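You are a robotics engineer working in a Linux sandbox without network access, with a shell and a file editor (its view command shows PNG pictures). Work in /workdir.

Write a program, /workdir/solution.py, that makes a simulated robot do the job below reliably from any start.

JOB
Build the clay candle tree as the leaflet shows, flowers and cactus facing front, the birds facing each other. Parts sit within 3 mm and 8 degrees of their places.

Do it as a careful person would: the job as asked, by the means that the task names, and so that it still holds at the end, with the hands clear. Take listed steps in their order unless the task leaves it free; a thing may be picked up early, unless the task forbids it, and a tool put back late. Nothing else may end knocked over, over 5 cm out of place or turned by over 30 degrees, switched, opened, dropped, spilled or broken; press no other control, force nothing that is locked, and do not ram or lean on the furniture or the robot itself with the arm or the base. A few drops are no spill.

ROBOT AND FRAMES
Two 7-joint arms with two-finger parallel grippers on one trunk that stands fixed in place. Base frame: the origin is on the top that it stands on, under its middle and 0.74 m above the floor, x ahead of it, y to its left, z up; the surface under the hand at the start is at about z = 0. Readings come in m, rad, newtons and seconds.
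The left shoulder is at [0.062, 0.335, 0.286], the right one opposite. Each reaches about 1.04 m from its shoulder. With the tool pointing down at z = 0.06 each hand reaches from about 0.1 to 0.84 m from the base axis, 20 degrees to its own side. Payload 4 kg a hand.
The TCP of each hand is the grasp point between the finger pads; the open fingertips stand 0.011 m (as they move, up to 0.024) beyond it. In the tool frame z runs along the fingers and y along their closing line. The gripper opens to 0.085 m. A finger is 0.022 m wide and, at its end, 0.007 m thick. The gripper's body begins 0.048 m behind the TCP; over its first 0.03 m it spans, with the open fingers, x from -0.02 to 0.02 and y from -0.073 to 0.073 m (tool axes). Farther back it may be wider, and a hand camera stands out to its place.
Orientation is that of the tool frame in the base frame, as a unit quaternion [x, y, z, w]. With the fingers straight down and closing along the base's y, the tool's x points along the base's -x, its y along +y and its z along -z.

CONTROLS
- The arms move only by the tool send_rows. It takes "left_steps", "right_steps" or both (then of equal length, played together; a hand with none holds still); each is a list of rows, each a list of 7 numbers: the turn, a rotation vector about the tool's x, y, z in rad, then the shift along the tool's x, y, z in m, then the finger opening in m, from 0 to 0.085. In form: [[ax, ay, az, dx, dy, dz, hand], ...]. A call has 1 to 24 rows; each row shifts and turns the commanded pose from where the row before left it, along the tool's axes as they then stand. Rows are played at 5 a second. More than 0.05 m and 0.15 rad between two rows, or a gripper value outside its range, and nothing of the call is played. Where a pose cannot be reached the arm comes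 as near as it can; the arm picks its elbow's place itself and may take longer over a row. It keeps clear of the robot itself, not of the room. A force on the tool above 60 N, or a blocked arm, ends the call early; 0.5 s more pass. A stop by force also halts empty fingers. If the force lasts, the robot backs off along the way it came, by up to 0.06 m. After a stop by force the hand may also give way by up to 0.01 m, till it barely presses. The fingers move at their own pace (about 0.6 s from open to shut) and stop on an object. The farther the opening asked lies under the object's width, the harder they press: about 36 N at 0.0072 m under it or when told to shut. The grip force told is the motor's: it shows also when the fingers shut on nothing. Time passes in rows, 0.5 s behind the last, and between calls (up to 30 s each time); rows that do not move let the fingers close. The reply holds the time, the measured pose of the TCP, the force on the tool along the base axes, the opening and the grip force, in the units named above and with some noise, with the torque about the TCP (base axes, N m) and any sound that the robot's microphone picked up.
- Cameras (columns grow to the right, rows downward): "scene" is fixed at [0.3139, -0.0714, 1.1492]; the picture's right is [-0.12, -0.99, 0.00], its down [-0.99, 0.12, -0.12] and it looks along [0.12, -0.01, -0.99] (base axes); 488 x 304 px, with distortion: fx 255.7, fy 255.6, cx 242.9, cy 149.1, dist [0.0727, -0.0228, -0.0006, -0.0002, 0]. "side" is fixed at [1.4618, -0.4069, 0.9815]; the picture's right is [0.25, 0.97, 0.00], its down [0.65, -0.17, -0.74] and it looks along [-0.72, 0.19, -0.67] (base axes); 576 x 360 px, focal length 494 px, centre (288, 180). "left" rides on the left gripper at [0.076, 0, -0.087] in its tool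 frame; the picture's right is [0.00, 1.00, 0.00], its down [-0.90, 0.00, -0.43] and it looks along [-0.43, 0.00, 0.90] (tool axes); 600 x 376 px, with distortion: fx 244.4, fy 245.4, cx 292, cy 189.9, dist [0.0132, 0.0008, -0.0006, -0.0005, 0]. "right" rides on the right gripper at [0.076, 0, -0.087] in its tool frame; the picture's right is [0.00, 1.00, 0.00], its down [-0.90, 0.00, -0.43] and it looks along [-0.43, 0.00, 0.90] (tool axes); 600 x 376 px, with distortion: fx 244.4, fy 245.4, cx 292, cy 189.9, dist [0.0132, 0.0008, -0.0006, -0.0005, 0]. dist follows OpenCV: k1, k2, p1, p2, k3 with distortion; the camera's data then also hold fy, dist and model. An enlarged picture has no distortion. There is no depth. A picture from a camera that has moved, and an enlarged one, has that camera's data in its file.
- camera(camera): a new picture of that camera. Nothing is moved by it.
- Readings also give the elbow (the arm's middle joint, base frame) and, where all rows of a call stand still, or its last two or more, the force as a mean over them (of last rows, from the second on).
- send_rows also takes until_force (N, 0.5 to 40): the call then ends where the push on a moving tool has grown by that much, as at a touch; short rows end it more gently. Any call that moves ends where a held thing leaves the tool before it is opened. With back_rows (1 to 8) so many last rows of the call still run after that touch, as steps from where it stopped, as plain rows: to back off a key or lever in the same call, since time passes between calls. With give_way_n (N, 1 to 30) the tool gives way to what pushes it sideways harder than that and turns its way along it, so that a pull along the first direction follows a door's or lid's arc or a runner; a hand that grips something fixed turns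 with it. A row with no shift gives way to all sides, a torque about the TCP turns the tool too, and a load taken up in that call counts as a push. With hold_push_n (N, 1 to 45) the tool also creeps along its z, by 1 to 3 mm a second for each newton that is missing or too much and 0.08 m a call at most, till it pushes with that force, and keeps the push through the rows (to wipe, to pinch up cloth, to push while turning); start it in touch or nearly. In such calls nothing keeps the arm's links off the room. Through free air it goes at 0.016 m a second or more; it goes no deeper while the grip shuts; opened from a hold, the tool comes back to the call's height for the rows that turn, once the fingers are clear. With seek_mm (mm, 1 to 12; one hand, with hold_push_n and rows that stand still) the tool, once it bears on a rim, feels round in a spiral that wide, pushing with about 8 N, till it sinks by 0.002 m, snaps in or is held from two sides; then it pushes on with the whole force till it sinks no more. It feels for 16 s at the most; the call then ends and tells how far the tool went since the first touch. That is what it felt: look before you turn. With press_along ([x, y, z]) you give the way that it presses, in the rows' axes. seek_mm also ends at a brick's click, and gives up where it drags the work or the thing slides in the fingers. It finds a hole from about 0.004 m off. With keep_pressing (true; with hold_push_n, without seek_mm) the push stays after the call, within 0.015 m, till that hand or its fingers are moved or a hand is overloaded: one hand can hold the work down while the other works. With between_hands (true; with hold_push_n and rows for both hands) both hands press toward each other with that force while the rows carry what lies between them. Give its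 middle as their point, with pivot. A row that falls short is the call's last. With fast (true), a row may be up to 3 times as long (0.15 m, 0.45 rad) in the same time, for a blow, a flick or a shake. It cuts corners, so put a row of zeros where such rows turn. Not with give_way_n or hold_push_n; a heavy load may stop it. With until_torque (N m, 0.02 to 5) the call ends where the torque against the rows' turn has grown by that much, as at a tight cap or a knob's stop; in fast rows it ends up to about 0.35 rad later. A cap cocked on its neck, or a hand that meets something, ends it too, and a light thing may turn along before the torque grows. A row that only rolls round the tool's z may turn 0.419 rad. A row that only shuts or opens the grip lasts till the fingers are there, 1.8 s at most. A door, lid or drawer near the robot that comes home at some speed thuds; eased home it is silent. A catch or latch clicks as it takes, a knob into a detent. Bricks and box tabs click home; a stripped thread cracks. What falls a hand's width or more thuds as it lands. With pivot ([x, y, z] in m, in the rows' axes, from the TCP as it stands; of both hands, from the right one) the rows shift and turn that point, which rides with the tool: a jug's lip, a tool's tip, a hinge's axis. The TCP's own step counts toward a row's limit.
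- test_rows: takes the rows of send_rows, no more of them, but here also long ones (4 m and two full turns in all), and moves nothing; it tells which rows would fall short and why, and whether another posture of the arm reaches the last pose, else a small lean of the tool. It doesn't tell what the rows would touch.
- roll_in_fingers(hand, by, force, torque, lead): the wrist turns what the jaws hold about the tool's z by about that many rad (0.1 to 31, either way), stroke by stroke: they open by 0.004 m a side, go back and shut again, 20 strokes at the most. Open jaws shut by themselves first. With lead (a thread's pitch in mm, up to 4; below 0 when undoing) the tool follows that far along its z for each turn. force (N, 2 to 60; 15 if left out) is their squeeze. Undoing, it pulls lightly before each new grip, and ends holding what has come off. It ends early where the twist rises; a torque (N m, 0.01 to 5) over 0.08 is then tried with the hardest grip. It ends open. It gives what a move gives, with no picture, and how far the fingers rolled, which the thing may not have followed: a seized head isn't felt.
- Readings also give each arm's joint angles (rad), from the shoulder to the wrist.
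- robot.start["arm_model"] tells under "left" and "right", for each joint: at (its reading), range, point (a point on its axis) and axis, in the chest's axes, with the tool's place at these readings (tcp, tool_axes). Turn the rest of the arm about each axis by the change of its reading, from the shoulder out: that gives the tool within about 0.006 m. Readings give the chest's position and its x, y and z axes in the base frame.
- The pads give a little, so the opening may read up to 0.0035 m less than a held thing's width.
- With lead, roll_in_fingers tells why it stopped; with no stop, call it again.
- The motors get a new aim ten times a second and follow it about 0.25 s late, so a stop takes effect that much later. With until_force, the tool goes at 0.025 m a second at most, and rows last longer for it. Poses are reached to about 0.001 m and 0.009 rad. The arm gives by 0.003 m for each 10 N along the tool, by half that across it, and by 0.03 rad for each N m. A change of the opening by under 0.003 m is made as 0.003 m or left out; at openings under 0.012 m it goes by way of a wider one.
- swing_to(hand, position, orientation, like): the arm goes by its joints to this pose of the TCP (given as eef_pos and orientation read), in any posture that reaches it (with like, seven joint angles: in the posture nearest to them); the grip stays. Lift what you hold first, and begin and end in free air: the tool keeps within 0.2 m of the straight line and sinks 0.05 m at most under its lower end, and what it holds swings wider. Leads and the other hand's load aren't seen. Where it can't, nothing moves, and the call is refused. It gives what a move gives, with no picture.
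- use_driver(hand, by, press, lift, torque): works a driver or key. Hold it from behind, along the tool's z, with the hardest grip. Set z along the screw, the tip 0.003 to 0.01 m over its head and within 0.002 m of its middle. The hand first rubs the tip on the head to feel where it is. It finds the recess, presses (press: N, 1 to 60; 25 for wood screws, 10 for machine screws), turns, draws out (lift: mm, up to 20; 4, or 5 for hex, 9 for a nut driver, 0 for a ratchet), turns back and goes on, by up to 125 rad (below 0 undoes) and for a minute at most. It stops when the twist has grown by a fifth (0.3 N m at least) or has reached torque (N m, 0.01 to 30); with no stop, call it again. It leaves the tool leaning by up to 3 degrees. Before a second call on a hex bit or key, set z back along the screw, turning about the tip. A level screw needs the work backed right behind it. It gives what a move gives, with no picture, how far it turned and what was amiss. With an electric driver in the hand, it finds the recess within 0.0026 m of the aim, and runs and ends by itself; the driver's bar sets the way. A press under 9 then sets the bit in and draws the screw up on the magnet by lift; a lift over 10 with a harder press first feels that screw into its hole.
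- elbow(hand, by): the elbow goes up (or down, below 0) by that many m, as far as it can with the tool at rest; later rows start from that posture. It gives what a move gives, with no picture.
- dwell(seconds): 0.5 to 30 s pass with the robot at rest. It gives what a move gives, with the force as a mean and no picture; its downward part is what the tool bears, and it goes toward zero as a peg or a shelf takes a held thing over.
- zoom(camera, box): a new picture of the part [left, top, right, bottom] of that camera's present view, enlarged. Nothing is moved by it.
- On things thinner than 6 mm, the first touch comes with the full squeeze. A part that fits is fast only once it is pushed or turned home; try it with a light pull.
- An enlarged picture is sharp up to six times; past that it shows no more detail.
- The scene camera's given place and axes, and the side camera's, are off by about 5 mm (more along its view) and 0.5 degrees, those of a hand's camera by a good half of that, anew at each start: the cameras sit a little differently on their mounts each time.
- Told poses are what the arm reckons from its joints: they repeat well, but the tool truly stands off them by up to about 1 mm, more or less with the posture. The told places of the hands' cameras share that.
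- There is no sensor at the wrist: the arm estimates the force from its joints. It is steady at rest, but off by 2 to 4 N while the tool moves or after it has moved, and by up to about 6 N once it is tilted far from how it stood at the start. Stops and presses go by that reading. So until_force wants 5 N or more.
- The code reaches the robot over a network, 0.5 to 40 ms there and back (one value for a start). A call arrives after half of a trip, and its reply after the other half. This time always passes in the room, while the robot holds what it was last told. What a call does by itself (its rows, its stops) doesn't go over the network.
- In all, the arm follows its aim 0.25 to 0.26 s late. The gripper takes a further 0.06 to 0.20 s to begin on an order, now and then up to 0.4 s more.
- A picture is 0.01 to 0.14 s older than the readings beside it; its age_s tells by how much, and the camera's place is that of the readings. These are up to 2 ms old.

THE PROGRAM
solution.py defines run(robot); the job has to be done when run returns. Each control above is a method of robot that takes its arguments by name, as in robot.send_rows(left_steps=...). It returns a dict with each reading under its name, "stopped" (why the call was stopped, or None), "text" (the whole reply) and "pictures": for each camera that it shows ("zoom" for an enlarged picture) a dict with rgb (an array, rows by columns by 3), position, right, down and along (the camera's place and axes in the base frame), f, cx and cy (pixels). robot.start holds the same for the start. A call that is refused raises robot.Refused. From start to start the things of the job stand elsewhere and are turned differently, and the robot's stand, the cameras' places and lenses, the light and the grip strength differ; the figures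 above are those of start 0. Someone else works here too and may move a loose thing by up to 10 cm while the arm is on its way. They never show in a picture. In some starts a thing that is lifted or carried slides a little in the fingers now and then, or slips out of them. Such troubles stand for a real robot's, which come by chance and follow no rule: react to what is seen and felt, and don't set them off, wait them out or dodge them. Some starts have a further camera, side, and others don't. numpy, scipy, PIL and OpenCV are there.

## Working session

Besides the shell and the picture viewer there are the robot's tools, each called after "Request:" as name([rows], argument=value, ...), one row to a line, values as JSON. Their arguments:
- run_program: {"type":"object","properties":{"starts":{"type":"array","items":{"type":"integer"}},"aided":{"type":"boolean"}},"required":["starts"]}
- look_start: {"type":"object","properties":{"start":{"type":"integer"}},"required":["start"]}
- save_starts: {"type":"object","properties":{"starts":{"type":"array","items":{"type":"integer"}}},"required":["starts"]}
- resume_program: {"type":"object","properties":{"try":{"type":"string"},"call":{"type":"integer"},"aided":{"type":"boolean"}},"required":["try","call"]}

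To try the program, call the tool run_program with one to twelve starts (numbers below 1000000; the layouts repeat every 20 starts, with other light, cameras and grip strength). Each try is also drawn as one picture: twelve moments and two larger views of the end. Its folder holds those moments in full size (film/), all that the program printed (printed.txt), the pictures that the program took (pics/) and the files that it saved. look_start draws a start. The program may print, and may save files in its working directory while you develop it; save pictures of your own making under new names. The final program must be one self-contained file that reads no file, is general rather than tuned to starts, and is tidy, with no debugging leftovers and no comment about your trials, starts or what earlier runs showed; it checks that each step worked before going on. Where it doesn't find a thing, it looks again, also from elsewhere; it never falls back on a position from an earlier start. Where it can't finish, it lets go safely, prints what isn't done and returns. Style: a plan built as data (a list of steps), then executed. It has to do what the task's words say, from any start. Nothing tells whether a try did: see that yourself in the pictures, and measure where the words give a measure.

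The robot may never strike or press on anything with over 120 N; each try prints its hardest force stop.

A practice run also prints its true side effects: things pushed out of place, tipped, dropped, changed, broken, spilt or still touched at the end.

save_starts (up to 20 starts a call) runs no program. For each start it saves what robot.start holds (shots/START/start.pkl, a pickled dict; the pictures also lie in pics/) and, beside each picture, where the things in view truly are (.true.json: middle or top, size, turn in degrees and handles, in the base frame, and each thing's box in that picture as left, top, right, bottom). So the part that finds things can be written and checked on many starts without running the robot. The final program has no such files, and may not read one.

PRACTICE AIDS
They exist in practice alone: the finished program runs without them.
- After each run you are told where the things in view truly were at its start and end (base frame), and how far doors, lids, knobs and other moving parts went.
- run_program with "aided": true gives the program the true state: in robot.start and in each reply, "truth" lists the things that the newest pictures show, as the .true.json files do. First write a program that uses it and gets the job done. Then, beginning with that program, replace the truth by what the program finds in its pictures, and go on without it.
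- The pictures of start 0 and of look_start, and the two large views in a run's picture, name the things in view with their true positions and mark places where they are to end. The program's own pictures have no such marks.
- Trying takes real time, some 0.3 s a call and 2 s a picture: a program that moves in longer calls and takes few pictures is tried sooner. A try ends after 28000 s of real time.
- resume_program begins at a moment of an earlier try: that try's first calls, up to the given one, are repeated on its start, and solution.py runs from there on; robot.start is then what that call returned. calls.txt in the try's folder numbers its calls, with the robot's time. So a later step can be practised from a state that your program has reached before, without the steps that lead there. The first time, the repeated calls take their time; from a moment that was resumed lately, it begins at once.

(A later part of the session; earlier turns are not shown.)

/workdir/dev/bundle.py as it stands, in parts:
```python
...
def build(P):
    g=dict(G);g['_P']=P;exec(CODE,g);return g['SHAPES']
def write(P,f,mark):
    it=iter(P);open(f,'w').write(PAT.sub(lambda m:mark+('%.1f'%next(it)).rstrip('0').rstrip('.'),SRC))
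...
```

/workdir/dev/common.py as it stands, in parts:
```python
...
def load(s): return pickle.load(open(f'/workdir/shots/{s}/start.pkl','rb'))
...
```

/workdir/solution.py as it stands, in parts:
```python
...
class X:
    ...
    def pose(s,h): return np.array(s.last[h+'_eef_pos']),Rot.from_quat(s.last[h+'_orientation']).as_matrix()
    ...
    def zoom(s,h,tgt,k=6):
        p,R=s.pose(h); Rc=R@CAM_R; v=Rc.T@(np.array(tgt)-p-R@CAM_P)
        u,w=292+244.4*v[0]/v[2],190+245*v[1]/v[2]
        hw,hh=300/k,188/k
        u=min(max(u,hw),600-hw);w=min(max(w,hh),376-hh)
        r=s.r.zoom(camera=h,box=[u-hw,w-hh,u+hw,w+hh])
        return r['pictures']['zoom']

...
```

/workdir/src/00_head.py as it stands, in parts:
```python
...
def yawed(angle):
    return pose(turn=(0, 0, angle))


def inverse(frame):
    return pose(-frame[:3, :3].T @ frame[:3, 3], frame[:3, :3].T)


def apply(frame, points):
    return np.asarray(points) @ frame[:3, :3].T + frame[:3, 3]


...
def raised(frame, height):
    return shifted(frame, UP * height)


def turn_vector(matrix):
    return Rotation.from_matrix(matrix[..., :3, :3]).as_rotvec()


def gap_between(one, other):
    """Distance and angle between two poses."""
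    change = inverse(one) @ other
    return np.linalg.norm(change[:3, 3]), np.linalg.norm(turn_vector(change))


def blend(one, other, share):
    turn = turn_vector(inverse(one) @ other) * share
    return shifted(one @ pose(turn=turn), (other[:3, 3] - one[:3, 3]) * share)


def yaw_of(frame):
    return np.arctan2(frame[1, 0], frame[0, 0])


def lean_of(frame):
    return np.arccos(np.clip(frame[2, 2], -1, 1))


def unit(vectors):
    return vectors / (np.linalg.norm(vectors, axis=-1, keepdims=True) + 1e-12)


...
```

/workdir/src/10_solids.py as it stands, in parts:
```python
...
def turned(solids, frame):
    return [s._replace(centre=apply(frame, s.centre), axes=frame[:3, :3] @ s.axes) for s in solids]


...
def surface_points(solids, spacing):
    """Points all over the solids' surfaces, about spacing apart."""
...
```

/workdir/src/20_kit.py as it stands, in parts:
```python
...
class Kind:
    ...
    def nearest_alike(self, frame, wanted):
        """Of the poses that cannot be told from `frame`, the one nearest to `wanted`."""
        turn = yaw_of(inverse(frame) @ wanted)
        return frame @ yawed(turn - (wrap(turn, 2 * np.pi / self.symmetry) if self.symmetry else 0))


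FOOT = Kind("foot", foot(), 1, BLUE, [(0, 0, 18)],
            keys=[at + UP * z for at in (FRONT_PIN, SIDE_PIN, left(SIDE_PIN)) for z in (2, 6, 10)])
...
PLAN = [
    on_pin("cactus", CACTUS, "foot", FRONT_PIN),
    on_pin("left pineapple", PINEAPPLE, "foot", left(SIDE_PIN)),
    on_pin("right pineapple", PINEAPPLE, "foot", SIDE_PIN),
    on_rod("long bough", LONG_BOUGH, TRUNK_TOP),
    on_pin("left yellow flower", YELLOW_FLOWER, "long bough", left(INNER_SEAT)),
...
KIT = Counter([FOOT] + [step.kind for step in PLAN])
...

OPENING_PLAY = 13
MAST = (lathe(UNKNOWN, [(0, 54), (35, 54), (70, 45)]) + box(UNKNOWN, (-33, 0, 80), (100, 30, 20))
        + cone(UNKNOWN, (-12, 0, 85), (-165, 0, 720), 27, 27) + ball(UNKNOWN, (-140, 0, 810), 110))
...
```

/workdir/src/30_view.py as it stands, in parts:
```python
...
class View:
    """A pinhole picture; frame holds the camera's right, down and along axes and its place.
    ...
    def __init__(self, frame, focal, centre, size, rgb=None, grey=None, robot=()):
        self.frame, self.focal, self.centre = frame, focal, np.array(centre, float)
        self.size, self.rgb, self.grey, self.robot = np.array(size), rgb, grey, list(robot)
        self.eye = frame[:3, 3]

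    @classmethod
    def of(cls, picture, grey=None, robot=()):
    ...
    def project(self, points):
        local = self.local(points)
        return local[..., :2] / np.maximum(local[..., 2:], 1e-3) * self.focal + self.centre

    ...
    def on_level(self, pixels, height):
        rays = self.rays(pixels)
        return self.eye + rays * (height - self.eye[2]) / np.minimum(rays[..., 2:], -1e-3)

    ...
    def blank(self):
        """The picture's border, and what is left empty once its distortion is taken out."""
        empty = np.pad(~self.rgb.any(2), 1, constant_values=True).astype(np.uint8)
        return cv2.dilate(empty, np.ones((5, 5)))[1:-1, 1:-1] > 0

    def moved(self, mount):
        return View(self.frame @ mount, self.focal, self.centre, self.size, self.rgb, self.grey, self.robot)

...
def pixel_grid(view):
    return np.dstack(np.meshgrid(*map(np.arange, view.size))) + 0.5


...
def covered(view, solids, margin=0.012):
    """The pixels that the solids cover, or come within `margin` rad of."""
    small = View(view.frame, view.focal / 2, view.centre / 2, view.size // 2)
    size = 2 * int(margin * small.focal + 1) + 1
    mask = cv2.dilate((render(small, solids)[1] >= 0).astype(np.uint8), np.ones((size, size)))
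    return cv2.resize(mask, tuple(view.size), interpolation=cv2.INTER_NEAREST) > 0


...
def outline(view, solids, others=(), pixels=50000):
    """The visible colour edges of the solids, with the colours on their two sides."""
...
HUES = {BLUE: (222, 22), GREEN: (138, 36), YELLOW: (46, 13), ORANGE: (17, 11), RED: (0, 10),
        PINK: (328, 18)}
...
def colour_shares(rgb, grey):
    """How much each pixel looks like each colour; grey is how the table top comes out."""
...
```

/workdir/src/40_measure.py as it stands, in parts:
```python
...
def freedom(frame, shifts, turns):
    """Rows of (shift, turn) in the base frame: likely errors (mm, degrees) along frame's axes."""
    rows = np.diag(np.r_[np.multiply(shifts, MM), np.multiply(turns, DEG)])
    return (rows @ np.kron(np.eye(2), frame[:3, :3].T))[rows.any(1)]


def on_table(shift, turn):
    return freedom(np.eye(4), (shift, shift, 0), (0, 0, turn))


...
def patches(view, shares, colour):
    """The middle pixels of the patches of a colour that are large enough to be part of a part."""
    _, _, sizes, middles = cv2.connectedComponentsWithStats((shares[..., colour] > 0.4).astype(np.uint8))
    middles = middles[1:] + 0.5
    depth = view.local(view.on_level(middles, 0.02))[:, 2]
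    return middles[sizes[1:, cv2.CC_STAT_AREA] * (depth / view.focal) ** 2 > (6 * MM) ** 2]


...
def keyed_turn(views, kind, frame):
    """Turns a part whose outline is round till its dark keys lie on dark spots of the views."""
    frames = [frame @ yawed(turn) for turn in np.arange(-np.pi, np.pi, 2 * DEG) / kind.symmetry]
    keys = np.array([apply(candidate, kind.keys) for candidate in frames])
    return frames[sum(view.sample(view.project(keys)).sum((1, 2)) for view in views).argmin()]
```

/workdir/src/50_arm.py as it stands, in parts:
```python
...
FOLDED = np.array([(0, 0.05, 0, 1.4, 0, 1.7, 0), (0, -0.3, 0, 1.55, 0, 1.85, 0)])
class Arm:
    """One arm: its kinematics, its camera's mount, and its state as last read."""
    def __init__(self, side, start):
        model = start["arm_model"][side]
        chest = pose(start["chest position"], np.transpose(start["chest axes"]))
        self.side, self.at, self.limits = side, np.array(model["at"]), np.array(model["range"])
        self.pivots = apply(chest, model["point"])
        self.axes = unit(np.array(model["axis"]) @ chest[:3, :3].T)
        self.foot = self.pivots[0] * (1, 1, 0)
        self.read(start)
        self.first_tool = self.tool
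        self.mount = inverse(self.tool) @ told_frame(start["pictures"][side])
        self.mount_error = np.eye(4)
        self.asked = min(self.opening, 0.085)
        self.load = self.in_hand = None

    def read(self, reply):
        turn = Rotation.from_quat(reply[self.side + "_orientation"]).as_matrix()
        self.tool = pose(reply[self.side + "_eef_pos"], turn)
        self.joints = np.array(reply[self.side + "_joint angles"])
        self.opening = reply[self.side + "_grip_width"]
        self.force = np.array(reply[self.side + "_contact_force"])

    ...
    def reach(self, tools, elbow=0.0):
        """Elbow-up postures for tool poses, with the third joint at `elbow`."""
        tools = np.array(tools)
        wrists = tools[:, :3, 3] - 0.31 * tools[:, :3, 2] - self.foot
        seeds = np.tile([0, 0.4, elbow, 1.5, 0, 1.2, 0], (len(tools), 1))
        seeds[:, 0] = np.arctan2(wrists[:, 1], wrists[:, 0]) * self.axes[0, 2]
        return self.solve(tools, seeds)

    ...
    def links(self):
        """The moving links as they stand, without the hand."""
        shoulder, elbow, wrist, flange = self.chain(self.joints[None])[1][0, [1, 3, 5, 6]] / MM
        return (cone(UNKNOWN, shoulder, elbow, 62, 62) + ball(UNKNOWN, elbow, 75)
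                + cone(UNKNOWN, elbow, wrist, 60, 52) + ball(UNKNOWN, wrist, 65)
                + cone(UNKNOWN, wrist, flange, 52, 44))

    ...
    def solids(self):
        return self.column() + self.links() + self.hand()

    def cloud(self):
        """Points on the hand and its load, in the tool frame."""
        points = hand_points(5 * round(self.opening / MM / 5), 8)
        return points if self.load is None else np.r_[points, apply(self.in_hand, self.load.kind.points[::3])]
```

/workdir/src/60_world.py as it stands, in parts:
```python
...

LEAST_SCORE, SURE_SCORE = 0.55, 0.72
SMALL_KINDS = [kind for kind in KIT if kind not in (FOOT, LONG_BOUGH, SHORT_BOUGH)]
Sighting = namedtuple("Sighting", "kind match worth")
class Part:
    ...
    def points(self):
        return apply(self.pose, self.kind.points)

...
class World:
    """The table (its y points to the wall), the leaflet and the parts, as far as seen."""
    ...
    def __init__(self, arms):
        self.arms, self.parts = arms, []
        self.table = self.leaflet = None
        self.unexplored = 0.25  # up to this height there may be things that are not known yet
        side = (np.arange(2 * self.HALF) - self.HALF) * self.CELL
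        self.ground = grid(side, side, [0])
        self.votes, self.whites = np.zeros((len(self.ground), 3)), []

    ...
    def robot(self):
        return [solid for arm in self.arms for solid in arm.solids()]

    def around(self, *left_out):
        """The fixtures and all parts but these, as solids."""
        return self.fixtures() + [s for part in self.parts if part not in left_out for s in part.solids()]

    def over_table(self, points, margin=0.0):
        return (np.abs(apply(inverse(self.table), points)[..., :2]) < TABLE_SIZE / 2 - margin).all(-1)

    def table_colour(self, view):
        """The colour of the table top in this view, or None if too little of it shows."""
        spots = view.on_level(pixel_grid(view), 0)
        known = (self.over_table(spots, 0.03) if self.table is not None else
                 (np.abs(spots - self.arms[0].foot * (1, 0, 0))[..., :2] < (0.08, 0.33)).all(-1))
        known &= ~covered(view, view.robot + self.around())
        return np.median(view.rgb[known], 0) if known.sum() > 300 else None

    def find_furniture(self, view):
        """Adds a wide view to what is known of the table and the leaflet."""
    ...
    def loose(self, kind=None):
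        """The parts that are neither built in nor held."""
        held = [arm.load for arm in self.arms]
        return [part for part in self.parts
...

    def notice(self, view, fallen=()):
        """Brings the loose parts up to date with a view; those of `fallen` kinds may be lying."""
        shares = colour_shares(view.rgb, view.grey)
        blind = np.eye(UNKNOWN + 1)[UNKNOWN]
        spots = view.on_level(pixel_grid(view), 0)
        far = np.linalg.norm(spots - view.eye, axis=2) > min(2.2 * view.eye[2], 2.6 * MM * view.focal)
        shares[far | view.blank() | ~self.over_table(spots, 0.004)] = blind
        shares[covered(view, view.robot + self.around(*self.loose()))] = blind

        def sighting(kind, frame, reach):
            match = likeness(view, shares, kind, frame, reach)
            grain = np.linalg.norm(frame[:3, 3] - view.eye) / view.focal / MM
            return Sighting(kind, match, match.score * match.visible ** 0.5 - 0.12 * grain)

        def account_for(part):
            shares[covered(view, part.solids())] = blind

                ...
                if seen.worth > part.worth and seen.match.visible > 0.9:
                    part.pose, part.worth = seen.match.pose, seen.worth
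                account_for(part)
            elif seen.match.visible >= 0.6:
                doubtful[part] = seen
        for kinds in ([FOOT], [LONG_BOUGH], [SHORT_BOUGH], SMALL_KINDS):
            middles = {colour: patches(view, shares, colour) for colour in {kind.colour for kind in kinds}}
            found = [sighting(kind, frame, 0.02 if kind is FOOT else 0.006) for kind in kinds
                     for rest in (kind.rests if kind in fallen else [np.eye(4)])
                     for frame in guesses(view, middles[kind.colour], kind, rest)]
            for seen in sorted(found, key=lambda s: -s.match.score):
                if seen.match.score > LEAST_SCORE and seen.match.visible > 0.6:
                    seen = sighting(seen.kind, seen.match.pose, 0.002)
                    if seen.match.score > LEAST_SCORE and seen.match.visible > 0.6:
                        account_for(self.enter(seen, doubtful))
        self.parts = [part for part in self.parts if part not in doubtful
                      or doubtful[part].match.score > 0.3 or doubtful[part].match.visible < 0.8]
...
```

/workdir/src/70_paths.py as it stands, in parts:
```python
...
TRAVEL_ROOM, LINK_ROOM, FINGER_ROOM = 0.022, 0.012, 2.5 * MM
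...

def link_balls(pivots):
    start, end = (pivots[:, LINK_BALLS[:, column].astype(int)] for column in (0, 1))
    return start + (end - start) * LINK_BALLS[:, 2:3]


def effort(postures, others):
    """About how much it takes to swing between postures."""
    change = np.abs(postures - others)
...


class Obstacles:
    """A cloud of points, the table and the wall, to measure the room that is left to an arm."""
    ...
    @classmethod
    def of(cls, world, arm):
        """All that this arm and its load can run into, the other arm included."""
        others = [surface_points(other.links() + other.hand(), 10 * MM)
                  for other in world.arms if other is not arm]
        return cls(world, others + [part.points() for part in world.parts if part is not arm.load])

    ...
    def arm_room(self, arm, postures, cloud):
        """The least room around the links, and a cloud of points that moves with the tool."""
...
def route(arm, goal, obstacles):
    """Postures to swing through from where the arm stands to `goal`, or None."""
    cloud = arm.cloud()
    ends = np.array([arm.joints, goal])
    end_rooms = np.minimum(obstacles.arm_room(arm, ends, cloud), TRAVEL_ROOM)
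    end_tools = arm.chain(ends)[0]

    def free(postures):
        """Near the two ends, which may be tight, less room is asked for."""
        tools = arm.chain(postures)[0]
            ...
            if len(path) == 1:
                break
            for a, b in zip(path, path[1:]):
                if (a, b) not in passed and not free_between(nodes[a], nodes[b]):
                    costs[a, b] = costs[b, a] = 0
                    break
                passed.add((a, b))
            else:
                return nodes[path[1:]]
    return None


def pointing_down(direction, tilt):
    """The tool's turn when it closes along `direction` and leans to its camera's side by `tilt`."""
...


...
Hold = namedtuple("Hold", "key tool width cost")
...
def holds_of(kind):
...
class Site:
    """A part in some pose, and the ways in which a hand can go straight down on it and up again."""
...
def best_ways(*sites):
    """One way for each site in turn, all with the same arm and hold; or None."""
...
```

```bash
cd /workdir && cat > src/80_body.py <<'E'


# ---------------------------------------------------------------- moving and looking

class Setback(Exception):
    """Something went otherwise than planned, so the step has to be tried again."""


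def separation(arm, postures, other, other_postures):
    """For each posture of one arm, the least gap to the other arm in any of its postures."""
    def balls(arm, postures):
        tools, pivots, _ = arm.chain(np.array(postures))
        return np.concatenate([link_balls(pivots), [apply(tool, HAND_BALLS) for tool in tools]], 1)

    theirs = balls(other, other_postures).reshape(-1, 3)
    return np.linalg.norm(balls(arm, postures)[:, :, None] - theirs, axis=3).min((1, 2)) - 0.13


class Body:
    """Carries out moves and takes pictures, keeping the arms' states up to date."""

    def __init__(self, robot):
        self.robot = robot
        self.arms = [Arm(side, robot.start) for side in ("left", "right")]
        self.world = World(self.arms)
        self.lenses = {name: View.of(picture) for name, picture in robot.start["pictures"].items()}

    def other(self, arm):
        return self.arms[arm is self.arms[0]]

    def heed(self, reply):
        """Reads a move's reply and tells why it was stopped, if it was."""
        for arm in self.arms:
            arm.read(reply)
            if arm.load:
                arm.load.pose = arm.tool @ arm.in_hand
                if arm.opening < LEAST_WIDTH:
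                    self.world.lose(arm)
                    raise Setback("the part slipped out")
        return reply["stopped"]

    def follow(self, arm, tools, **options):
        steps = [inverse(one) @ other for one, other in zip([arm.tool, *tools], tools)]
        rows = [np.r_[turn_vector(step), step[:3, 3], arm.asked].tolist() for step in steps]
        for start in range(0, len(rows), 24):
            stopped = self.heed(self.robot.send_rows(**{arm.side + "_steps": rows[start:start + 24]}, **options))
            if stopped:
                return stopped
        return None

    def straight(self, arm, tool, stride=0.02, **options):
        distance, angle = gap_between(arm.tool, tool)
        count = 1 + int(max(distance / stride, angle / 0.1))
        return self.follow(arm, [blend(arm.tool, tool, (n + 1) / count) for n in range(count)], **options)

    def settle(self, arm, tool, tolerance=0.4 * MM):
        """Goes to a pose nearby through free air, and makes up for what the arm falls short by."""
        for _ in range(4):
            if self.straight(arm, tool):
                raise Setback("the hand met something")
            distance, angle = gap_between(arm.tool, tool)
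            if distance < tolerance and angle < 0.008:
                return
        if distance > 3 * MM:
            raise Setback("the hand cannot get there")

    def grip(self, arm, opening):
        arm.asked = opening
        self.follow(arm, [arm.tool])

    def swing(self, arm, goal):
        """Swings by the joints, in pieces that stay near enough to a straight line."""
        tools = arm.chain(np.linspace(arm.joints, goal, 3 + int(12 * effort(arm.joints, goal))))[0]
        way = tools[:, :3, 3]
        line = np.linspace(way[0], way[-1], len(way))
        if np.linalg.norm(way - line, axis=1).max() > 0.12 or way[:, 2].min() < line[:, 2].min() - 0.03:
            self.swing(arm, (arm.joints + goal) / 2)
            return self.swing(arm, goal)
        try:
            stopped = self.heed(self.robot.swing_to(
                hand=arm.side, position=way[-1].tolist(), like=goal.tolist(),
                orientation=Rotation.from_matrix(tools[-1, :3, :3]).as_quat().tolist()))
        except self.robot.Refused:
            stopped = self.follow(arm, arm.chain(np.linspace(arm.joints, goal, 2 * len(way)))[0][1:])
        if stopped:
            raise Setback("the arm was stopped on its way")

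    def park(self, arm, gap, postures):
        """Folds an arm away, if need be, to leave a gap to the other arm in these postures."""
        other = self.other(arm)
        if arm.tool[2, 3] > 0.28 and separation(arm, [arm.joints], other, postures)[0] > gap:
            return
        parked = np.array([(turn, *folded[1:6], arm.joints[6]) for folded in FOLDED
                           for turn in np.arange(-2.8, 2.9, 0.2)])
        obstacles = Obstacles.of(self.world, arm)
        parked = parked[obstacles.arm_room(arm, parked, arm.cloud()) > TRAVEL_ROOM]
        lack = np.maximum(gap + 0.05 - separation(arm, parked, other, postures), 0)
        for goal in parked[np.argsort(effort(parked, arm.joints) + 20 * lack)[:4]]:
            for posture in route(arm, goal, obstacles):
                self.swing(arm, posture)
            if effort(arm.joints, goal) < 0.3:
                return

    def travel(self, arm, goal, *later):
        """Brings an arm to a posture, with the other one out of its way there and `later`."""
        postures = np.concatenate([np.linspace(*ends, 5) for ends in itertools.pairwise([arm.joints, goal, *later])])
        for gap in (0.1, 0.3):
            self.park(self.other(arm), gap, postures[1:])
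            path = route(arm, goal, Obstacles.of(self.world, arm))
            for posture in path:
                self.swing(arm, posture)
            if path:
                return
        raise Setback("there is no free way")

    def look_at(self, point, distance, arms, earlier=()):
        """Aims the camera of one of the arms at a point, from elsewhere than `earlier`."""
        options = []
        for arm in arms:
            sight = arm.mount[:3, 3] + distance * arm.mount[:3, :3] @ unit(np.array([0, -0.15, 1]))
            tools = np.array([pose(point) @ pointing_down(direction * DEG, tilt * DEG) @ pose(-sight)
                              for direction in ALL_ROUND for tilt in (5, 20)])
            postures = arm.reach(tools)
            tools, postures = tools[np.isfinite(postures[:, 0])], postures[np.isfinite(postures[:, 0])]
            if len(postures):
                rooms = Obstacles.of(self.world, arm, other=False).arm_room(arm, postures, arm.cloud())
                for tool, posture in zip(tools[rooms > TRAVEL_ROOM], postures[rooms > TRAVEL_ROOM]):
                    eye = (tool @ arm.mount)[:3, 3]
                    sameness = sum(max(0.8 - np.linalg.norm(eye - old) / distance, 0) for old in earlier)
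                    options.append((effort(arm.joints, posture) + 8 * sameness, arm, posture))
        if not options:
            return None
        _, arm, posture = min(options, key=lambda option: option[0])
        self.travel(arm, posture)
        return arm

    def view_of(self, camera, picture):
        view = View.of(picture, self.lenses[camera].grey, self.world.robot())
        return next((view.moved(arm.mount_error) for arm in self.arms if arm.side == camera), view)

    def wide(self, camera, picture=None):
        """A whole picture, which also tells how this camera shows grey."""
        view = self.view_of(camera, picture or self.robot.camera(camera=camera)["pictures"][camera])
        grey = self.world.table_colour(view)
        if grey is not None or view.grey is None:
            view.grey = self.lenses[camera].grey = np.median(view.rgb, (0, 1)) if grey is None else grey
        return view

    def enlarged(self, camera, points, most=6):
        """A picture that is enlarged as far as it still holds the points."""
        lens = self.lenses[camera]
        for arm in self.arms:
            if arm.side == camera:
                lens.frame = arm.tool @ arm.mount @ arm.mount_error
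        pixels = np.clip(lens.project(points), 0, lens.size)
        half = lens.size / 2 * np.clip(((np.ptp(pixels, axis=0) + 16) / lens.size).max(), 1 / most, 1)
        middle = np.clip((pixels.min(0) + pixels.max(0)) / 2, half, lens.size - half)
        reply = self.robot.zoom(camera=camera, box=np.r_[middle - half, middle + half].round(2).tolist())
        return self.view_of(camera, reply["pictures"]["zoom"])
E
cat > src/90_builder.py <<'E'


# ---------------------------------------------------------------- building

HOVER, DROP = 4 * MM, 0.3 * MM
GOOD_FIT = 0.55
MOUNT_PLAY = freedom(np.eye(4), (3, 3, 4), (0.4, 0.4, 0.4))


def standing_play(shift, turn):
    return freedom(np.eye(4), (shift, shift, 0.7), (0.1, 0.1, turn))


class Builder:
    """Finds the parts and works through the plan."""

    def __init__(self, robot):
        self.body = Body(robot)
        self.world, self.arms = self.body.world, self.body.arms
        self.built, self.eyes = {}, []
        self.current = None

    # ------------------------------------------------------------ finding things

    def inspect(self, camera):
        """Takes a wide look, and closer ones at all that is coloured and not yet well known."""
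        view = self.body.wide(camera)
        if self.world.unexplored > LOOSE_HEIGHT:
            self.world.find_furniture(view)
        self.world.notice(view)
        spots = self.world.unexplained(view)
        for _ in range(5):
            if not len(spots) or self.world.complete():
                break
            pixels = view.project(spots)
            together = (np.abs(pixels[:, None] - pixels) < view.size / 8).all(2)
            chosen = together[together.sum(1).argmax()]
            self.world.notice(self.body.enlarged(camera, spots[chosen], 3))
            spots = spots[~chosen]

    def explore(self, point, distance, arms):
        arm = self.body.look_at(point, distance, arms, self.eyes)
        if arm:
            self.eyes.append((arm.tool @ arm.mount)[:3, 3])
            self.inspect(arm.side)
        return arm

    def search(self, kind, near=None):
        """Looks round, from ever new places, till a loose part of this kind is known."""
        sweep = [apply(self.world.table, (x, y, 0)) for y in (-0.1, 0.1) for x in (0, 0.33, -0.33)]
        for point in ([] if near is None else [near, near]) + sweep:
            if self.world.loose(kind):
                return
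            self.explore(point, 0.45, self.arms)
        if not self.world.loose(kind):
            raise Setback(f"no {kind.name} is to be seen")

    def calibrate(self, arm):
        """Measures the foot from several sides, and with it how the arm's camera sits."""
        self.search(FOOT)
        foot, views = max(self.world.loose(FOOT), key=lambda part: part.worth), []
        self.eyes = []
        for distance in (0.36, 0.3, 0.3, 0.3):
            if self.explore(foot.middle() - UP * 0.03, distance, [arm]):
                views.append(self.body.enlarged(arm.side, foot.points()))
        others = self.world.around(foot)
        for reaches in ((14, 7, 3), (3, 1.5, 1)):
            fit = refine(views, FOOT.solids, foot.pose, standing_play(12, 3), others, reaches, MOUNT_PLAY)
            views = [view.moved(fit.mount) for view in views]
            arm.mount_error = arm.mount_error @ fit.mount
            foot.pose = keyed_turn(views, FOOT, fit.pose) if reaches[0] > 3 else fit.pose
        if fit.agreement < GOOD_FIT:
            arm.mount_error = np.eye(4)
            raise Setback("the foot could not be measured")
        foot.worth = np.inf
        return foot

    def get_ready(self):
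        for camera in ("scene", "left", "right"):
            self.world.find_furniture(self.body.wide(camera, self.body.robot.start["pictures"][camera]))
        self.explore(apply(self.world.table, (0, 0.1, 0)), 0.5, self.arms)
        self.world.find_furniture(self.body.wide("scene"))
        self.world.unexplored = LOOSE_HEIGHT
        for arm in sorted(self.arms, key=lambda arm: np.linalg.norm(arm.tool[:3, 3] - self.world.table[:3, 3])):
            foot = self.retrying(self.calibrate, arm)
        foot.base = foot
        self.built["foot"] = foot

    # ------------------------------------------------------------ measuring

    def target(self, step):
        return self.built[step.base].pose @ pose(np.multiply(step.place, MM), UP * step.turn * DEG)

    def measure(self, part, views, play, reaches=(4, 2, 1)):
        """Fits a part to the views and, if that goes well, moves it with all that it bears."""
        fit = refine(views, part.kind.solids, part.pose, play, self.world.around(part), reaches)
        if fit.agreement > GOOD_FIT:
            self.world.move(part, fit.pose)
        return fit.agreement > GOOD_FIT

    def measure_load(self, arm, view, play, reaches):
        if not self.measure(arm.load, [view], play, reaches):
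            raise Setback("the part does not sit in the fingers as it should")
        arm.in_hand = inverse(arm.tool) @ arm.load.pose

    def measure_tree(self, views, step, scale=1.0):
        """Measures the foot and then, one by one, the parts between it and this step's part."""
        chain = [self.built[step.base]]
        while chain[0].base is not chain[0]:
            chain.insert(0, chain[0].base)
        if not self.measure(chain[0], views, scale * standing_play(2, 1)):
            raise Setback("the tree is not where it was")
        for part in chain[1:]:
            self.measure(part, views, scale * freedom(part.pose, (0.3, 0.3, 0.3), (0.7, 0.7, 2 * bool(part.kind.symmetry))))

    def relocate(self, arm, part):
        """Measures a part on the table from close by, and looks round if it is not there."""
        for _ in range(2):
            view = self.body.enlarged(arm.side, part.points(), 4)
            kind = part.kind
            if self.measure(part, [view], standing_play(4, 10 * (kind.symmetry in (1, 2))), (6, 3, 1.5)):
                if len(kind.keys):
                    part.pose = keyed_turn([view], kind, part.pose)
                    self.measure(part, [view], standing_play(1, 3), (1, 0.7))
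                part.worth = np.inf
                return
            part.worth = 0
            self.world.notice(self.body.wide(arm.side))
            if part not in self.world.parts:
                break
        self.world.forget(part)
        raise Setback(f"the {part.kind.name} is not where it was")

    # ------------------------------------------------------------ handling

    def pick(self, step):
        self.search(step.kind)
        holds, options = holds_of(step.kind), []
        for part in sorted(self.world.loose(step.kind), key=lambda part: np.linalg.norm(part.middle() - self.target(step)[:3, 3])):
            goal = Site(self.world, part, self.target(step), holds, step.depth * MM)
            site = Site(self.world, part, part.pose, holds)
            ways = best_ways(site, goal)
            if ways:
                break
        else:
            raise Setback("there is no way to take it")
        for _ in range(4):
            arm = ways[0].arm
            self.body.travel(arm, ways[0].posture, ways[1].posture)
            self.body.grip(arm, (ways[0].hold.width + OPENING_PLAY) * MM)
            self.world.notice(self.body.wide(arm.side))
            if part not in self.world.parts or part.kind is not step.kind:
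                raise Setback(f"the {step.kind.name} is not where it was")
            self.relocate(arm, part)
            site = Site(self.world, part, part.pose, holds)
            ways = best_ways(site, goal)
            if not ways:
                raise Setback("there is no way to take it")
            if ways[0].arm is arm and effort(arm.joints, ways[0].posture) < 0.4:
                break
        else:
            raise Setback("the part does not keep still")
        way = ways[0]
        self.body.settle(arm, raised(way.tool, site.rise), 2 * MM)
        if self.body.straight(arm, way.tool, until_force=8):
            self.body.straight(arm, raised(way.tool, site.rise))
            raise Setback("the hand met something on its way down")
        self.body.settle(arm, way.tool, 0.8 * MM)
        self.body.grip(arm, 0)
        if abs(arm.opening - way.hold.width * MM) > 4 * MM:
            self.body.grip(arm, (way.hold.width + OPENING_PLAY) * MM)
            self.body.straight(arm, raised(way.tool, site.rise))
            raise Setback("the fingers missed the part")
        arm.load, arm.in_hand, arm.width = part, inverse(arm.tool) @ part.pose, way.hold.width
        view = self.body.enlarged(arm.side, part.points())
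        self.measure_load(arm, view, on_table(1.5, 8 * bool(part.kind.symmetry)), (3, 1.5, 0.8))
        self.body.straight(arm, raised(way.tool, site.rise))
        return arm

    def place(self, arm, step):
        part, kind, depth = arm.load, step.kind, step.depth * MM
        turns = np.arange(0, 360, 360 // kind.symmetry if kind.symmetry else 15) * DEG
        holds = [Hold(None, yawed(turn) @ inverse(arm.in_hand), arm.width, 0) for turn in turns]
        site = Site(self.world, part, self.target(step), holds, depth)
        ways = best_ways(site)
        if not ways:
            raise Setback("there is no way to set it down")
        self.body.travel(arm, ways[0].posture)

        def tool_at(height):
            seat = self.target(step) @ pose(UP * height)
            return kind.nearest_alike(seat, part.pose) @ inverse(arm.in_hand)

        foot, base = self.built["foot"], self.built[step.base]
        first = self.body.enlarged(arm.side, np.r_[part.points(), base.points(), foot.points()])
        self.measure_load(arm, first, freedom(arm.tool, (3, 0.7, 3), (0.5, 5, 2)), (6, 3, 1.5, 1))
        first.robot += part.solids()
        self.measure_tree([first], step)
        self.body.settle(arm, tool_at(depth + HOVER))
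        near = base.points()[np.linalg.norm(base.points() - part.pose[:3, 3], axis=1) < 0.04]
        second = self.body.enlarged(arm.side, np.r_[part.points(), near])
        self.measure_load(arm, second, freedom(arm.tool, (0.7, 0.7, 0.7), (0.5, 1, 1)), (2, 1))
        second.robot += part.solids()
        self.measure_tree([first, second], step, 0.5)
        self.body.settle(arm, tool_at(depth + HOVER))
        stopped = self.body.straight(arm, tool_at(DROP), 0.005, until_force=6)
        if stopped and apply(inverse(self.target(step)), part.pose[:3, 3])[2] > 2 * MM:
            self.body.straight(arm, tool_at(site.rise))
            raise Setback("the part does not go on")
        top = raised(arm.tool, site.rise)
        arm.load, part.base = None, base
        self.body.grip(arm, (arm.width + OPENING_PLAY) * MM)
        self.body.straight(arm, top)
        part.pose = kind.nearest_alike(self.target(step), part.pose)
        self.built[step.name] = part
        view = self.body.enlarged(arm.side, np.r_[part.points(), near])
        self.measure(part, [view], freedom(part.pose, (1, 1, 1), (2, 2, 4 * bool(kind.symmetry))))

    def do(self, step):
        arm = next((arm for arm in self.arms if arm.load), None) or self.pick(step)
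        self.place(arm, step)

    def retrying(self, action, *arguments):
        for tries_left in range(7, -1, -1):
            try:
                return action(*arguments)
            except Setback as setback:
                print(f"setback: {setback}")
                if not tries_left:
                    raise


def run(robot):
    builder = Builder(robot)
    try:
        builder.get_ready()
        for step in PLAN:
            builder.retrying(builder.do, step)
    except Setback:
        print("not done:", ", ".join(step.name for step in PLAN if step.name not in builder.built))
E
python3 - <<'E'
import re
def sub(f,a,b,n=1):
    s=open(f).read();assert a in s,(f,a);open(f,'w').write(s.replace(a,b,n))
sub('src/30_view.py',"""        self.eye = frame[:3, 3]

""","""
    @property
    def eye(self):
        return self.frame[:3, 3]

""")
sub('src/50_arm.py',"self.load = self.in_hand = None","self.load = self.in_hand = self.width = None")
sub('src/70_paths.py',"""    def of(cls, world, arm):
        \"\"\"All that this arm and its load can run into, the other arm included.\"\"\"
        others = [surface_points(other.links() + other.hand(), 10 * MM)
                  for other in world.arms if other is not arm]""","""    def of(cls, world, arm, other=True):
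        \"\"\"All that this arm and its load can run into, with or without the other arm.\"\"\"
        others = [surface_points(second.links() + second.hand(), 10 * MM)
                  for second in world.arms if other and second is not arm]""")
sub('src/70_paths.py',"""

def link_balls""","""HAND_BALLS = np.array([(0, 0, -0.01), (0, 0, -0.08), (0.05, 0, -0.13)])


def link_balls""")
sub('src/70_paths.py',"to `goal`, or None.","to `goal`; none if there is no way.")
sub('src/70_paths.py',"""                return nodes[path[1:]]
    return None""","""                return list(nodes[path[1:]])
    return []""")
sub('src/20_kit.py',"OPENING_PLAY = 13\n","OPENING_PLAY, LEAST_WIDTH, LOOSE_HEIGHT = 13, 8 * MM, 68 * MM\n")
sub('src/60_world.py',"""        self.arms, self.parts = arms, []""","""        self.arms, self.parts, self.fallen = arms, [], set()""")
sub('src/60_world.py',"""        return [solid for arm in self.arms for solid in arm.solids()]

    def around(self, *left_out):
        \"\"\"The fixtures and all parts but these, as solids.\"\"\"
        return""","""        return [solid for arm in self.arms for solid in arm.solids()]

    def around(self, *left_out):
        \"\"\"The fixtures and all parts but these and the held ones, as solids.\"\"\"
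        left_out += tuple(arm.load for arm in self.arms)
        return""")
sub('src/60_world.py',"""    def notice(self, view, fallen=()):
        \"\"\"Brings the loose parts up to date with a view; those of `fallen` kinds may be lying.\"\"\"
        shares = colour_shares(view.rgb, view.grey)
        blind = np.eye(UNKNOWN + 1)[UNKNOWN]
        spots = view.on_level(pixel_grid(view), 0)
        far = np.linalg.norm(spots - view.eye, axis=2) > min(2.2 * view.eye[2], 2.6 * MM * view.focal)
        shares[far | view.blank() | ~self.over_table(spots, 0.004)] = blind
        shares[covered(view, view.robot + self.around(*self.loose()))] = blind
""","""    def complete(self):
        return not KIT - Counter(part.kind for part in self.parts if part.worth > GOOD_WORTH)

    def forget(self, part):
        self.parts = [other for other in self.parts if other is not part]

    def lose(self, arm):
        self.fallen.add(arm.load.kind)
        self.forget(arm.load)
        arm.load = None

    def move(self, part, frame):
        change = frame @ inverse(part.pose)
        for borne in self.parts:
            if borne.base is part and borne is not part:
                self.move(borne, change @ borne.pose)
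        part.pose = frame

    def table_shares(self, view, hidden, grain):
        \"\"\"The colours on the table, but for where solids hide it or pixels are over `grain` wide.\"\"\"
        shares = colour_shares(view.rgb, view.grey)
        spots = view.on_level(pixel_grid(view), 0)
        far = np.linalg.norm(spots - view.eye, axis=2) > min(2.2 * view.eye[2], grain * view.focal)
        shares[far | view.blank() | ~self.over_table(spots, 0.004) | covered(view, view.robot + hidden)] = BLIND
        return shares

    def unexplained(self, view):
        \"\"\"Where this view shows colours that belong to no well-known part.\"\"\"
        shares = self.table_shares(view, self.around(*[p for p in self.parts if p.worth <= GOOD_WORTH]), 6 * MM)
        return view.on_level(np.concatenate([patches(view, shares, colour) for colour in HUES]), 0.025)

    def notice(self, view):
        \"\"\"Brings the loose parts up to date with a view.\"\"\"
        shares = self.table_shares(view, self.around(*self.loose()), 2.6 * MM)
""")
sub('src/60_world.py',"= blind","= BLIND")
sub('src/60_world.py',"kind.rests if kind in fallen","kind.rests if False and kind in self.fallen")
sub('src/60_world.py',"LEAST_SCORE, SURE_SCORE = 0.55, 0.72\n","LEAST_SCORE, SURE_SCORE, GOOD_WORTH = 0.55, 0.72, 0.62\nBLIND = np.eye(UNKNOWN + 1)[UNKNOWN]\n")
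E
cat > dev/hooks.py <<'E'


# ================= development instrumentation (not part of the final program)
import time as _time, pickle as _pickle, traceback as _tb
_LOG = []
_ST = {"n": 0, "t": 0.0, "pics": 0, "truth": None}
_T0 = _time.process_time()


def _f(x, d=1):
    return np.array2string(np.round(np.asarray(x, float), d), separator=",", suppress_small=True, max_line_width=300).replace(" ", "")


def _log(*a):
    line = f"{_ST['n']:4d} {_ST['t']:6.1f} " + " ".join(str(x) for x in a)
    with open("log.txt", "a") as f:
        f.write(line + "\n")


def _d(a, b):
    c = inverse(a) @ b
    return _f(c[:3, 3] / MM) + _f(turn_vector(c) / DEG)


class _Proxy:
    def __init__(self, robot):
        self._r, self.start, self.Refused, self.replies = robot, robot.start, robot.Refused, []

    def __getattr__(self, name):
        def call(**kw):
            try:
                r = getattr(self._r, name)(**kw)
            except self.Refused as e:
                _log("REFUSED", name, str(e)[:200])
                self.replies.append((name, kw, str(e)))
                raise
            _ST["n"] += 1
            _ST["t"] = r.get("t", _ST["t"])
            if r.get("truth"):
                _ST["truth"] = r["truth"]
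            self.replies.append((name, kw, {k: v for k, v in r.items() if k != "pictures"}))
            if r.get("stopped"):
                _log("STOPPED", name, r["stopped"])
            return r
        return call


def _wrap(cls, name, after=None, before=None):
    old = getattr(cls, name)

    def new(self, *a, **k):
        keep = before(self, *a, **k) if before else None
        out = old(self, *a, **k)
        if after:
            after(self, keep, out, *a, **k)
        return out
    setattr(cls, name, new)


def _overlay(view, solids, others, name):
    im = np.ascontiguousarray(view.rgb[..., ::-1].astype(np.uint8))
    e = outline(view, solids, others)
    if e:
        for x, y in view.project(e.points).astype(int):
            im[max(y, 0), max(x, 0)] = (0, 255, 255)
    cv2.imwrite(name, im, [cv2.IMWRITE_JPEG_QUALITY, 92])


_refine = refine


def refine(views, solids, guess, free, others=(), reaches=(4, 2, 1), mount_free=np.zeros((0, 6)), **k):
    fit = _refine(views, solids, guess, free, others, reaches, mount_free, **k)
    name = next((kind.name for kind in KIT if kind.solids is solids), "?")
    _log("  fit", name, len(views), "agree %.2f" % fit.agreement, "moved", _d(guess, fit.pose), "sd", _f(np.sqrt(np.diag(fit.doubt))[:3] / MM, 2),
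         "at", _f(fit.pose[:3, 3] / MM), "yaw %.1f lean %.1f" % (yaw_of(fit.pose) / DEG, lean_of(fit.pose) / DEG),
         *(["mount", _d(np.eye(4), fit.mount)] if len(mount_free) else []))
    if views:
        _overlay(views[-1].moved(fit.mount), turned(solids, fit.pose), others, f"ov_{_ST['n']:04d}_{name.replace(' ', '_')}.jpg")
    return fit


_wrap(Body, "straight", lambda s, k, out, arm, tool, *a, **kw: _log("  straight", arm.side[0], "%.1f" % (k / MM), "err", _f((arm.tool - tool)[:3, 3] / MM), _f(turn_vector(arm.tool @ inverse(tool)) / DEG), "F", _f(arm.force), kw or ""),
      lambda s, arm, tool, *a, **kw: gap_between(arm.tool, tool)[0])
_wrap(Body, "grip", lambda s, k, out, arm, o: _log("  grip", arm.side[0], o, "->", arm.opening, "drift", _d(k, arm.tool)), lambda s, arm, o: arm.tool)
_wrap(Body, "swing", lambda s, k, out, arm, goal: _log("  swing", arm.side[0], _f(goal, 2), "off %.2f" % np.abs(goal - arm.joints).max(), _f(arm.tool[:3, 3] / MM, 0)))
_wrap(World, "notice", lambda s, k, out, *a: _log("  notice %.1fs" % (_time.process_time() - k), " ".join(f"{p.kind.name.replace(' ', '_')}{_f(p.pose[:2, 3] / MM, 0).replace('.', '')}{p.worth:.2f}" for p in s.loose())), lambda *a: _time.process_time())
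_wrap(World, "find_furniture", lambda s, k, out, *a: _log("  furniture", _f(s.table[:2, 3] / MM, 0), "%.0f" % (yaw_of(s.table) / DEG), _f(s.leaflet[:2, 3] / MM, 0), "%.0f" % (yaw_of(s.leaflet) / DEG)))
_wrap(Builder, "do", before=lambda s, step: _log("STEP", step.name, "cpu %.0f" % (_time.process_time() - _T0)))
_wrap(Builder, "calibrate", lambda s, k, out, arm: _log("CALIBRATED", arm.side, _d(np.eye(4), arm.mount_error)))
_wrap(Builder, "measure_load", lambda s, k, out, arm, *a: _log("  in hand", _f(arm.in_hand[:3, 3] / MM), "change", _d(k, arm.in_hand)), lambda s, arm, *a: arm.in_hand)
_wrap(Builder, "place", lambda s, k, out, arm, step, *a: _log("PLACED", step.name, _d(step.kind.nearest_alike(s.target(step), s.built[step.name].pose), s.built[step.name].pose)))
_init = Setback.__init__


def _setback(self, *a):
    _log("SETBACK", *a)
    _init(self, *a)


Setback.__init__ = _setback
_run = run


def run(robot):
    proxy = _Proxy(robot)
    try:
        _run(proxy)
    except Exception:
        _log(_tb.format_exc())
        print(_tb.format_exc()[-1500:])
    else:
        print(" " * 3000)
    _log("END cpu %.0f" % (_time.process_time() - _T0))
    _pickle.dump(proxy.replies, open("replies.pkl", "wb"))
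E
cat > build.sh <<'E'
#!/bin/bash
# build.sh [final] [extra python appended]
cd /workdir
cat src/*.py > solution.py
if [ "$1" != final ]; then cat dev/hooks.py >> solution.py; [ -n "$1" ] && printf '\n%s\n' "$1" >> solution.py; fi
python3 -c "exec(open('solution.py').read())" && wc -l solution.py
E
chmod +x build.sh; ./build.sh "del PLAN[4:]"
```

```text
1745 solution.py
```

Request:
run_program(starts=[9], aided=true)

```text
start 9: the program ran to its end; ended at 66 s after 69 calls; force stops 0; side effects: none; picture: runs/008_start9/film.png
truly, at the start (base frame, m): clay tree foot middle [0.396, -0.221, 0.103], turned 51.0 degrees; long bough middle [0.455, -0.091, 0.028], turned 134.0 degrees; tall bead middle [0.312, -0.421, 0.021], turned -28.0 degrees; short bough middle [0.731, -0.4, 0.025], turned 137.0 degrees; short bead middle [0.546, -0.095, 0.011], turned -18.0 degrees; clay cactus middle [0.281, -0.054, 0.029], turned 14.0 degrees; clay pineapple middle [0.199, 0.147, 0.027], turned -5.0 degrees; clay pineapple middle [0.071, -0.111, 0.027], turned 135.0 degrees; yellow clay flower middle [0.53, -0.329, 0.025], turned -167.0 degrees; yellow clay flower middle [0.159, -0.109, 0.025], turned 130.0 degrees; pink clay flower middle [0.529, -0.42, 0.025], turned 149.0 degrees; pink clay flower middle [0.22, 0.013, 0.025], turned -176.0 degrees; clay bird middle [0.627, -0.408, 0.023], turned 161.0 degrees; clay bird middle [0.126, 0.018, 0.023], turned 120.0 degrees; candle cup middle [0.659, -0.259, 0.018], turned 177.0 degrees; candle cup middle [0.265, -0.158, 0.018], turned 22.0 degrees
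truly, at the end (base frame, m): clay tree foot middle [0.396, -0.221, 0.103], turned 51.0 degrees; long bough middle [0.455, -0.091, 0.028], turned 134.0 degrees; tall bead middle [0.312, -0.421, 0.021], turned -28.0 degrees; short bough middle [0.731, -0.4, 0.025], turned 137.0 degrees; short bead middle [0.546, -0.095, 0.011], turned -18.0 degrees; clay cactus middle [0.281, -0.054, 0.029], turned 14.0 degrees; clay pineapple middle [0.199, 0.147, 0.027], turned -5.0 degrees; clay pineapple middle [0.071, -0.111, 0.027], turned 135.0 degrees; yellow clay flower middle [0.53, -0.329, 0.025], turned -167.0 degrees; yellow clay flower middle [0.159, -0.109, 0.025], turned 130.0 degrees; pink clay flower middle [0.529, -0.42, 0.025], turned 149.0 degrees; pink clay flower middle [0.22, 0.013, 0.025], turned -176.0 degrees; clay bird middle [0.627, -0.408, 0.023], turned 161.0 degrees; clay bird middle [0.126, 0.018, 0.023], turned 120.0 degrees; candle cup middle [0.659, -0.259, 0.018], turned 177.0 degrees; candle cup middle [0.265, -0.158, 0.018], turned 22.0 degrees
```

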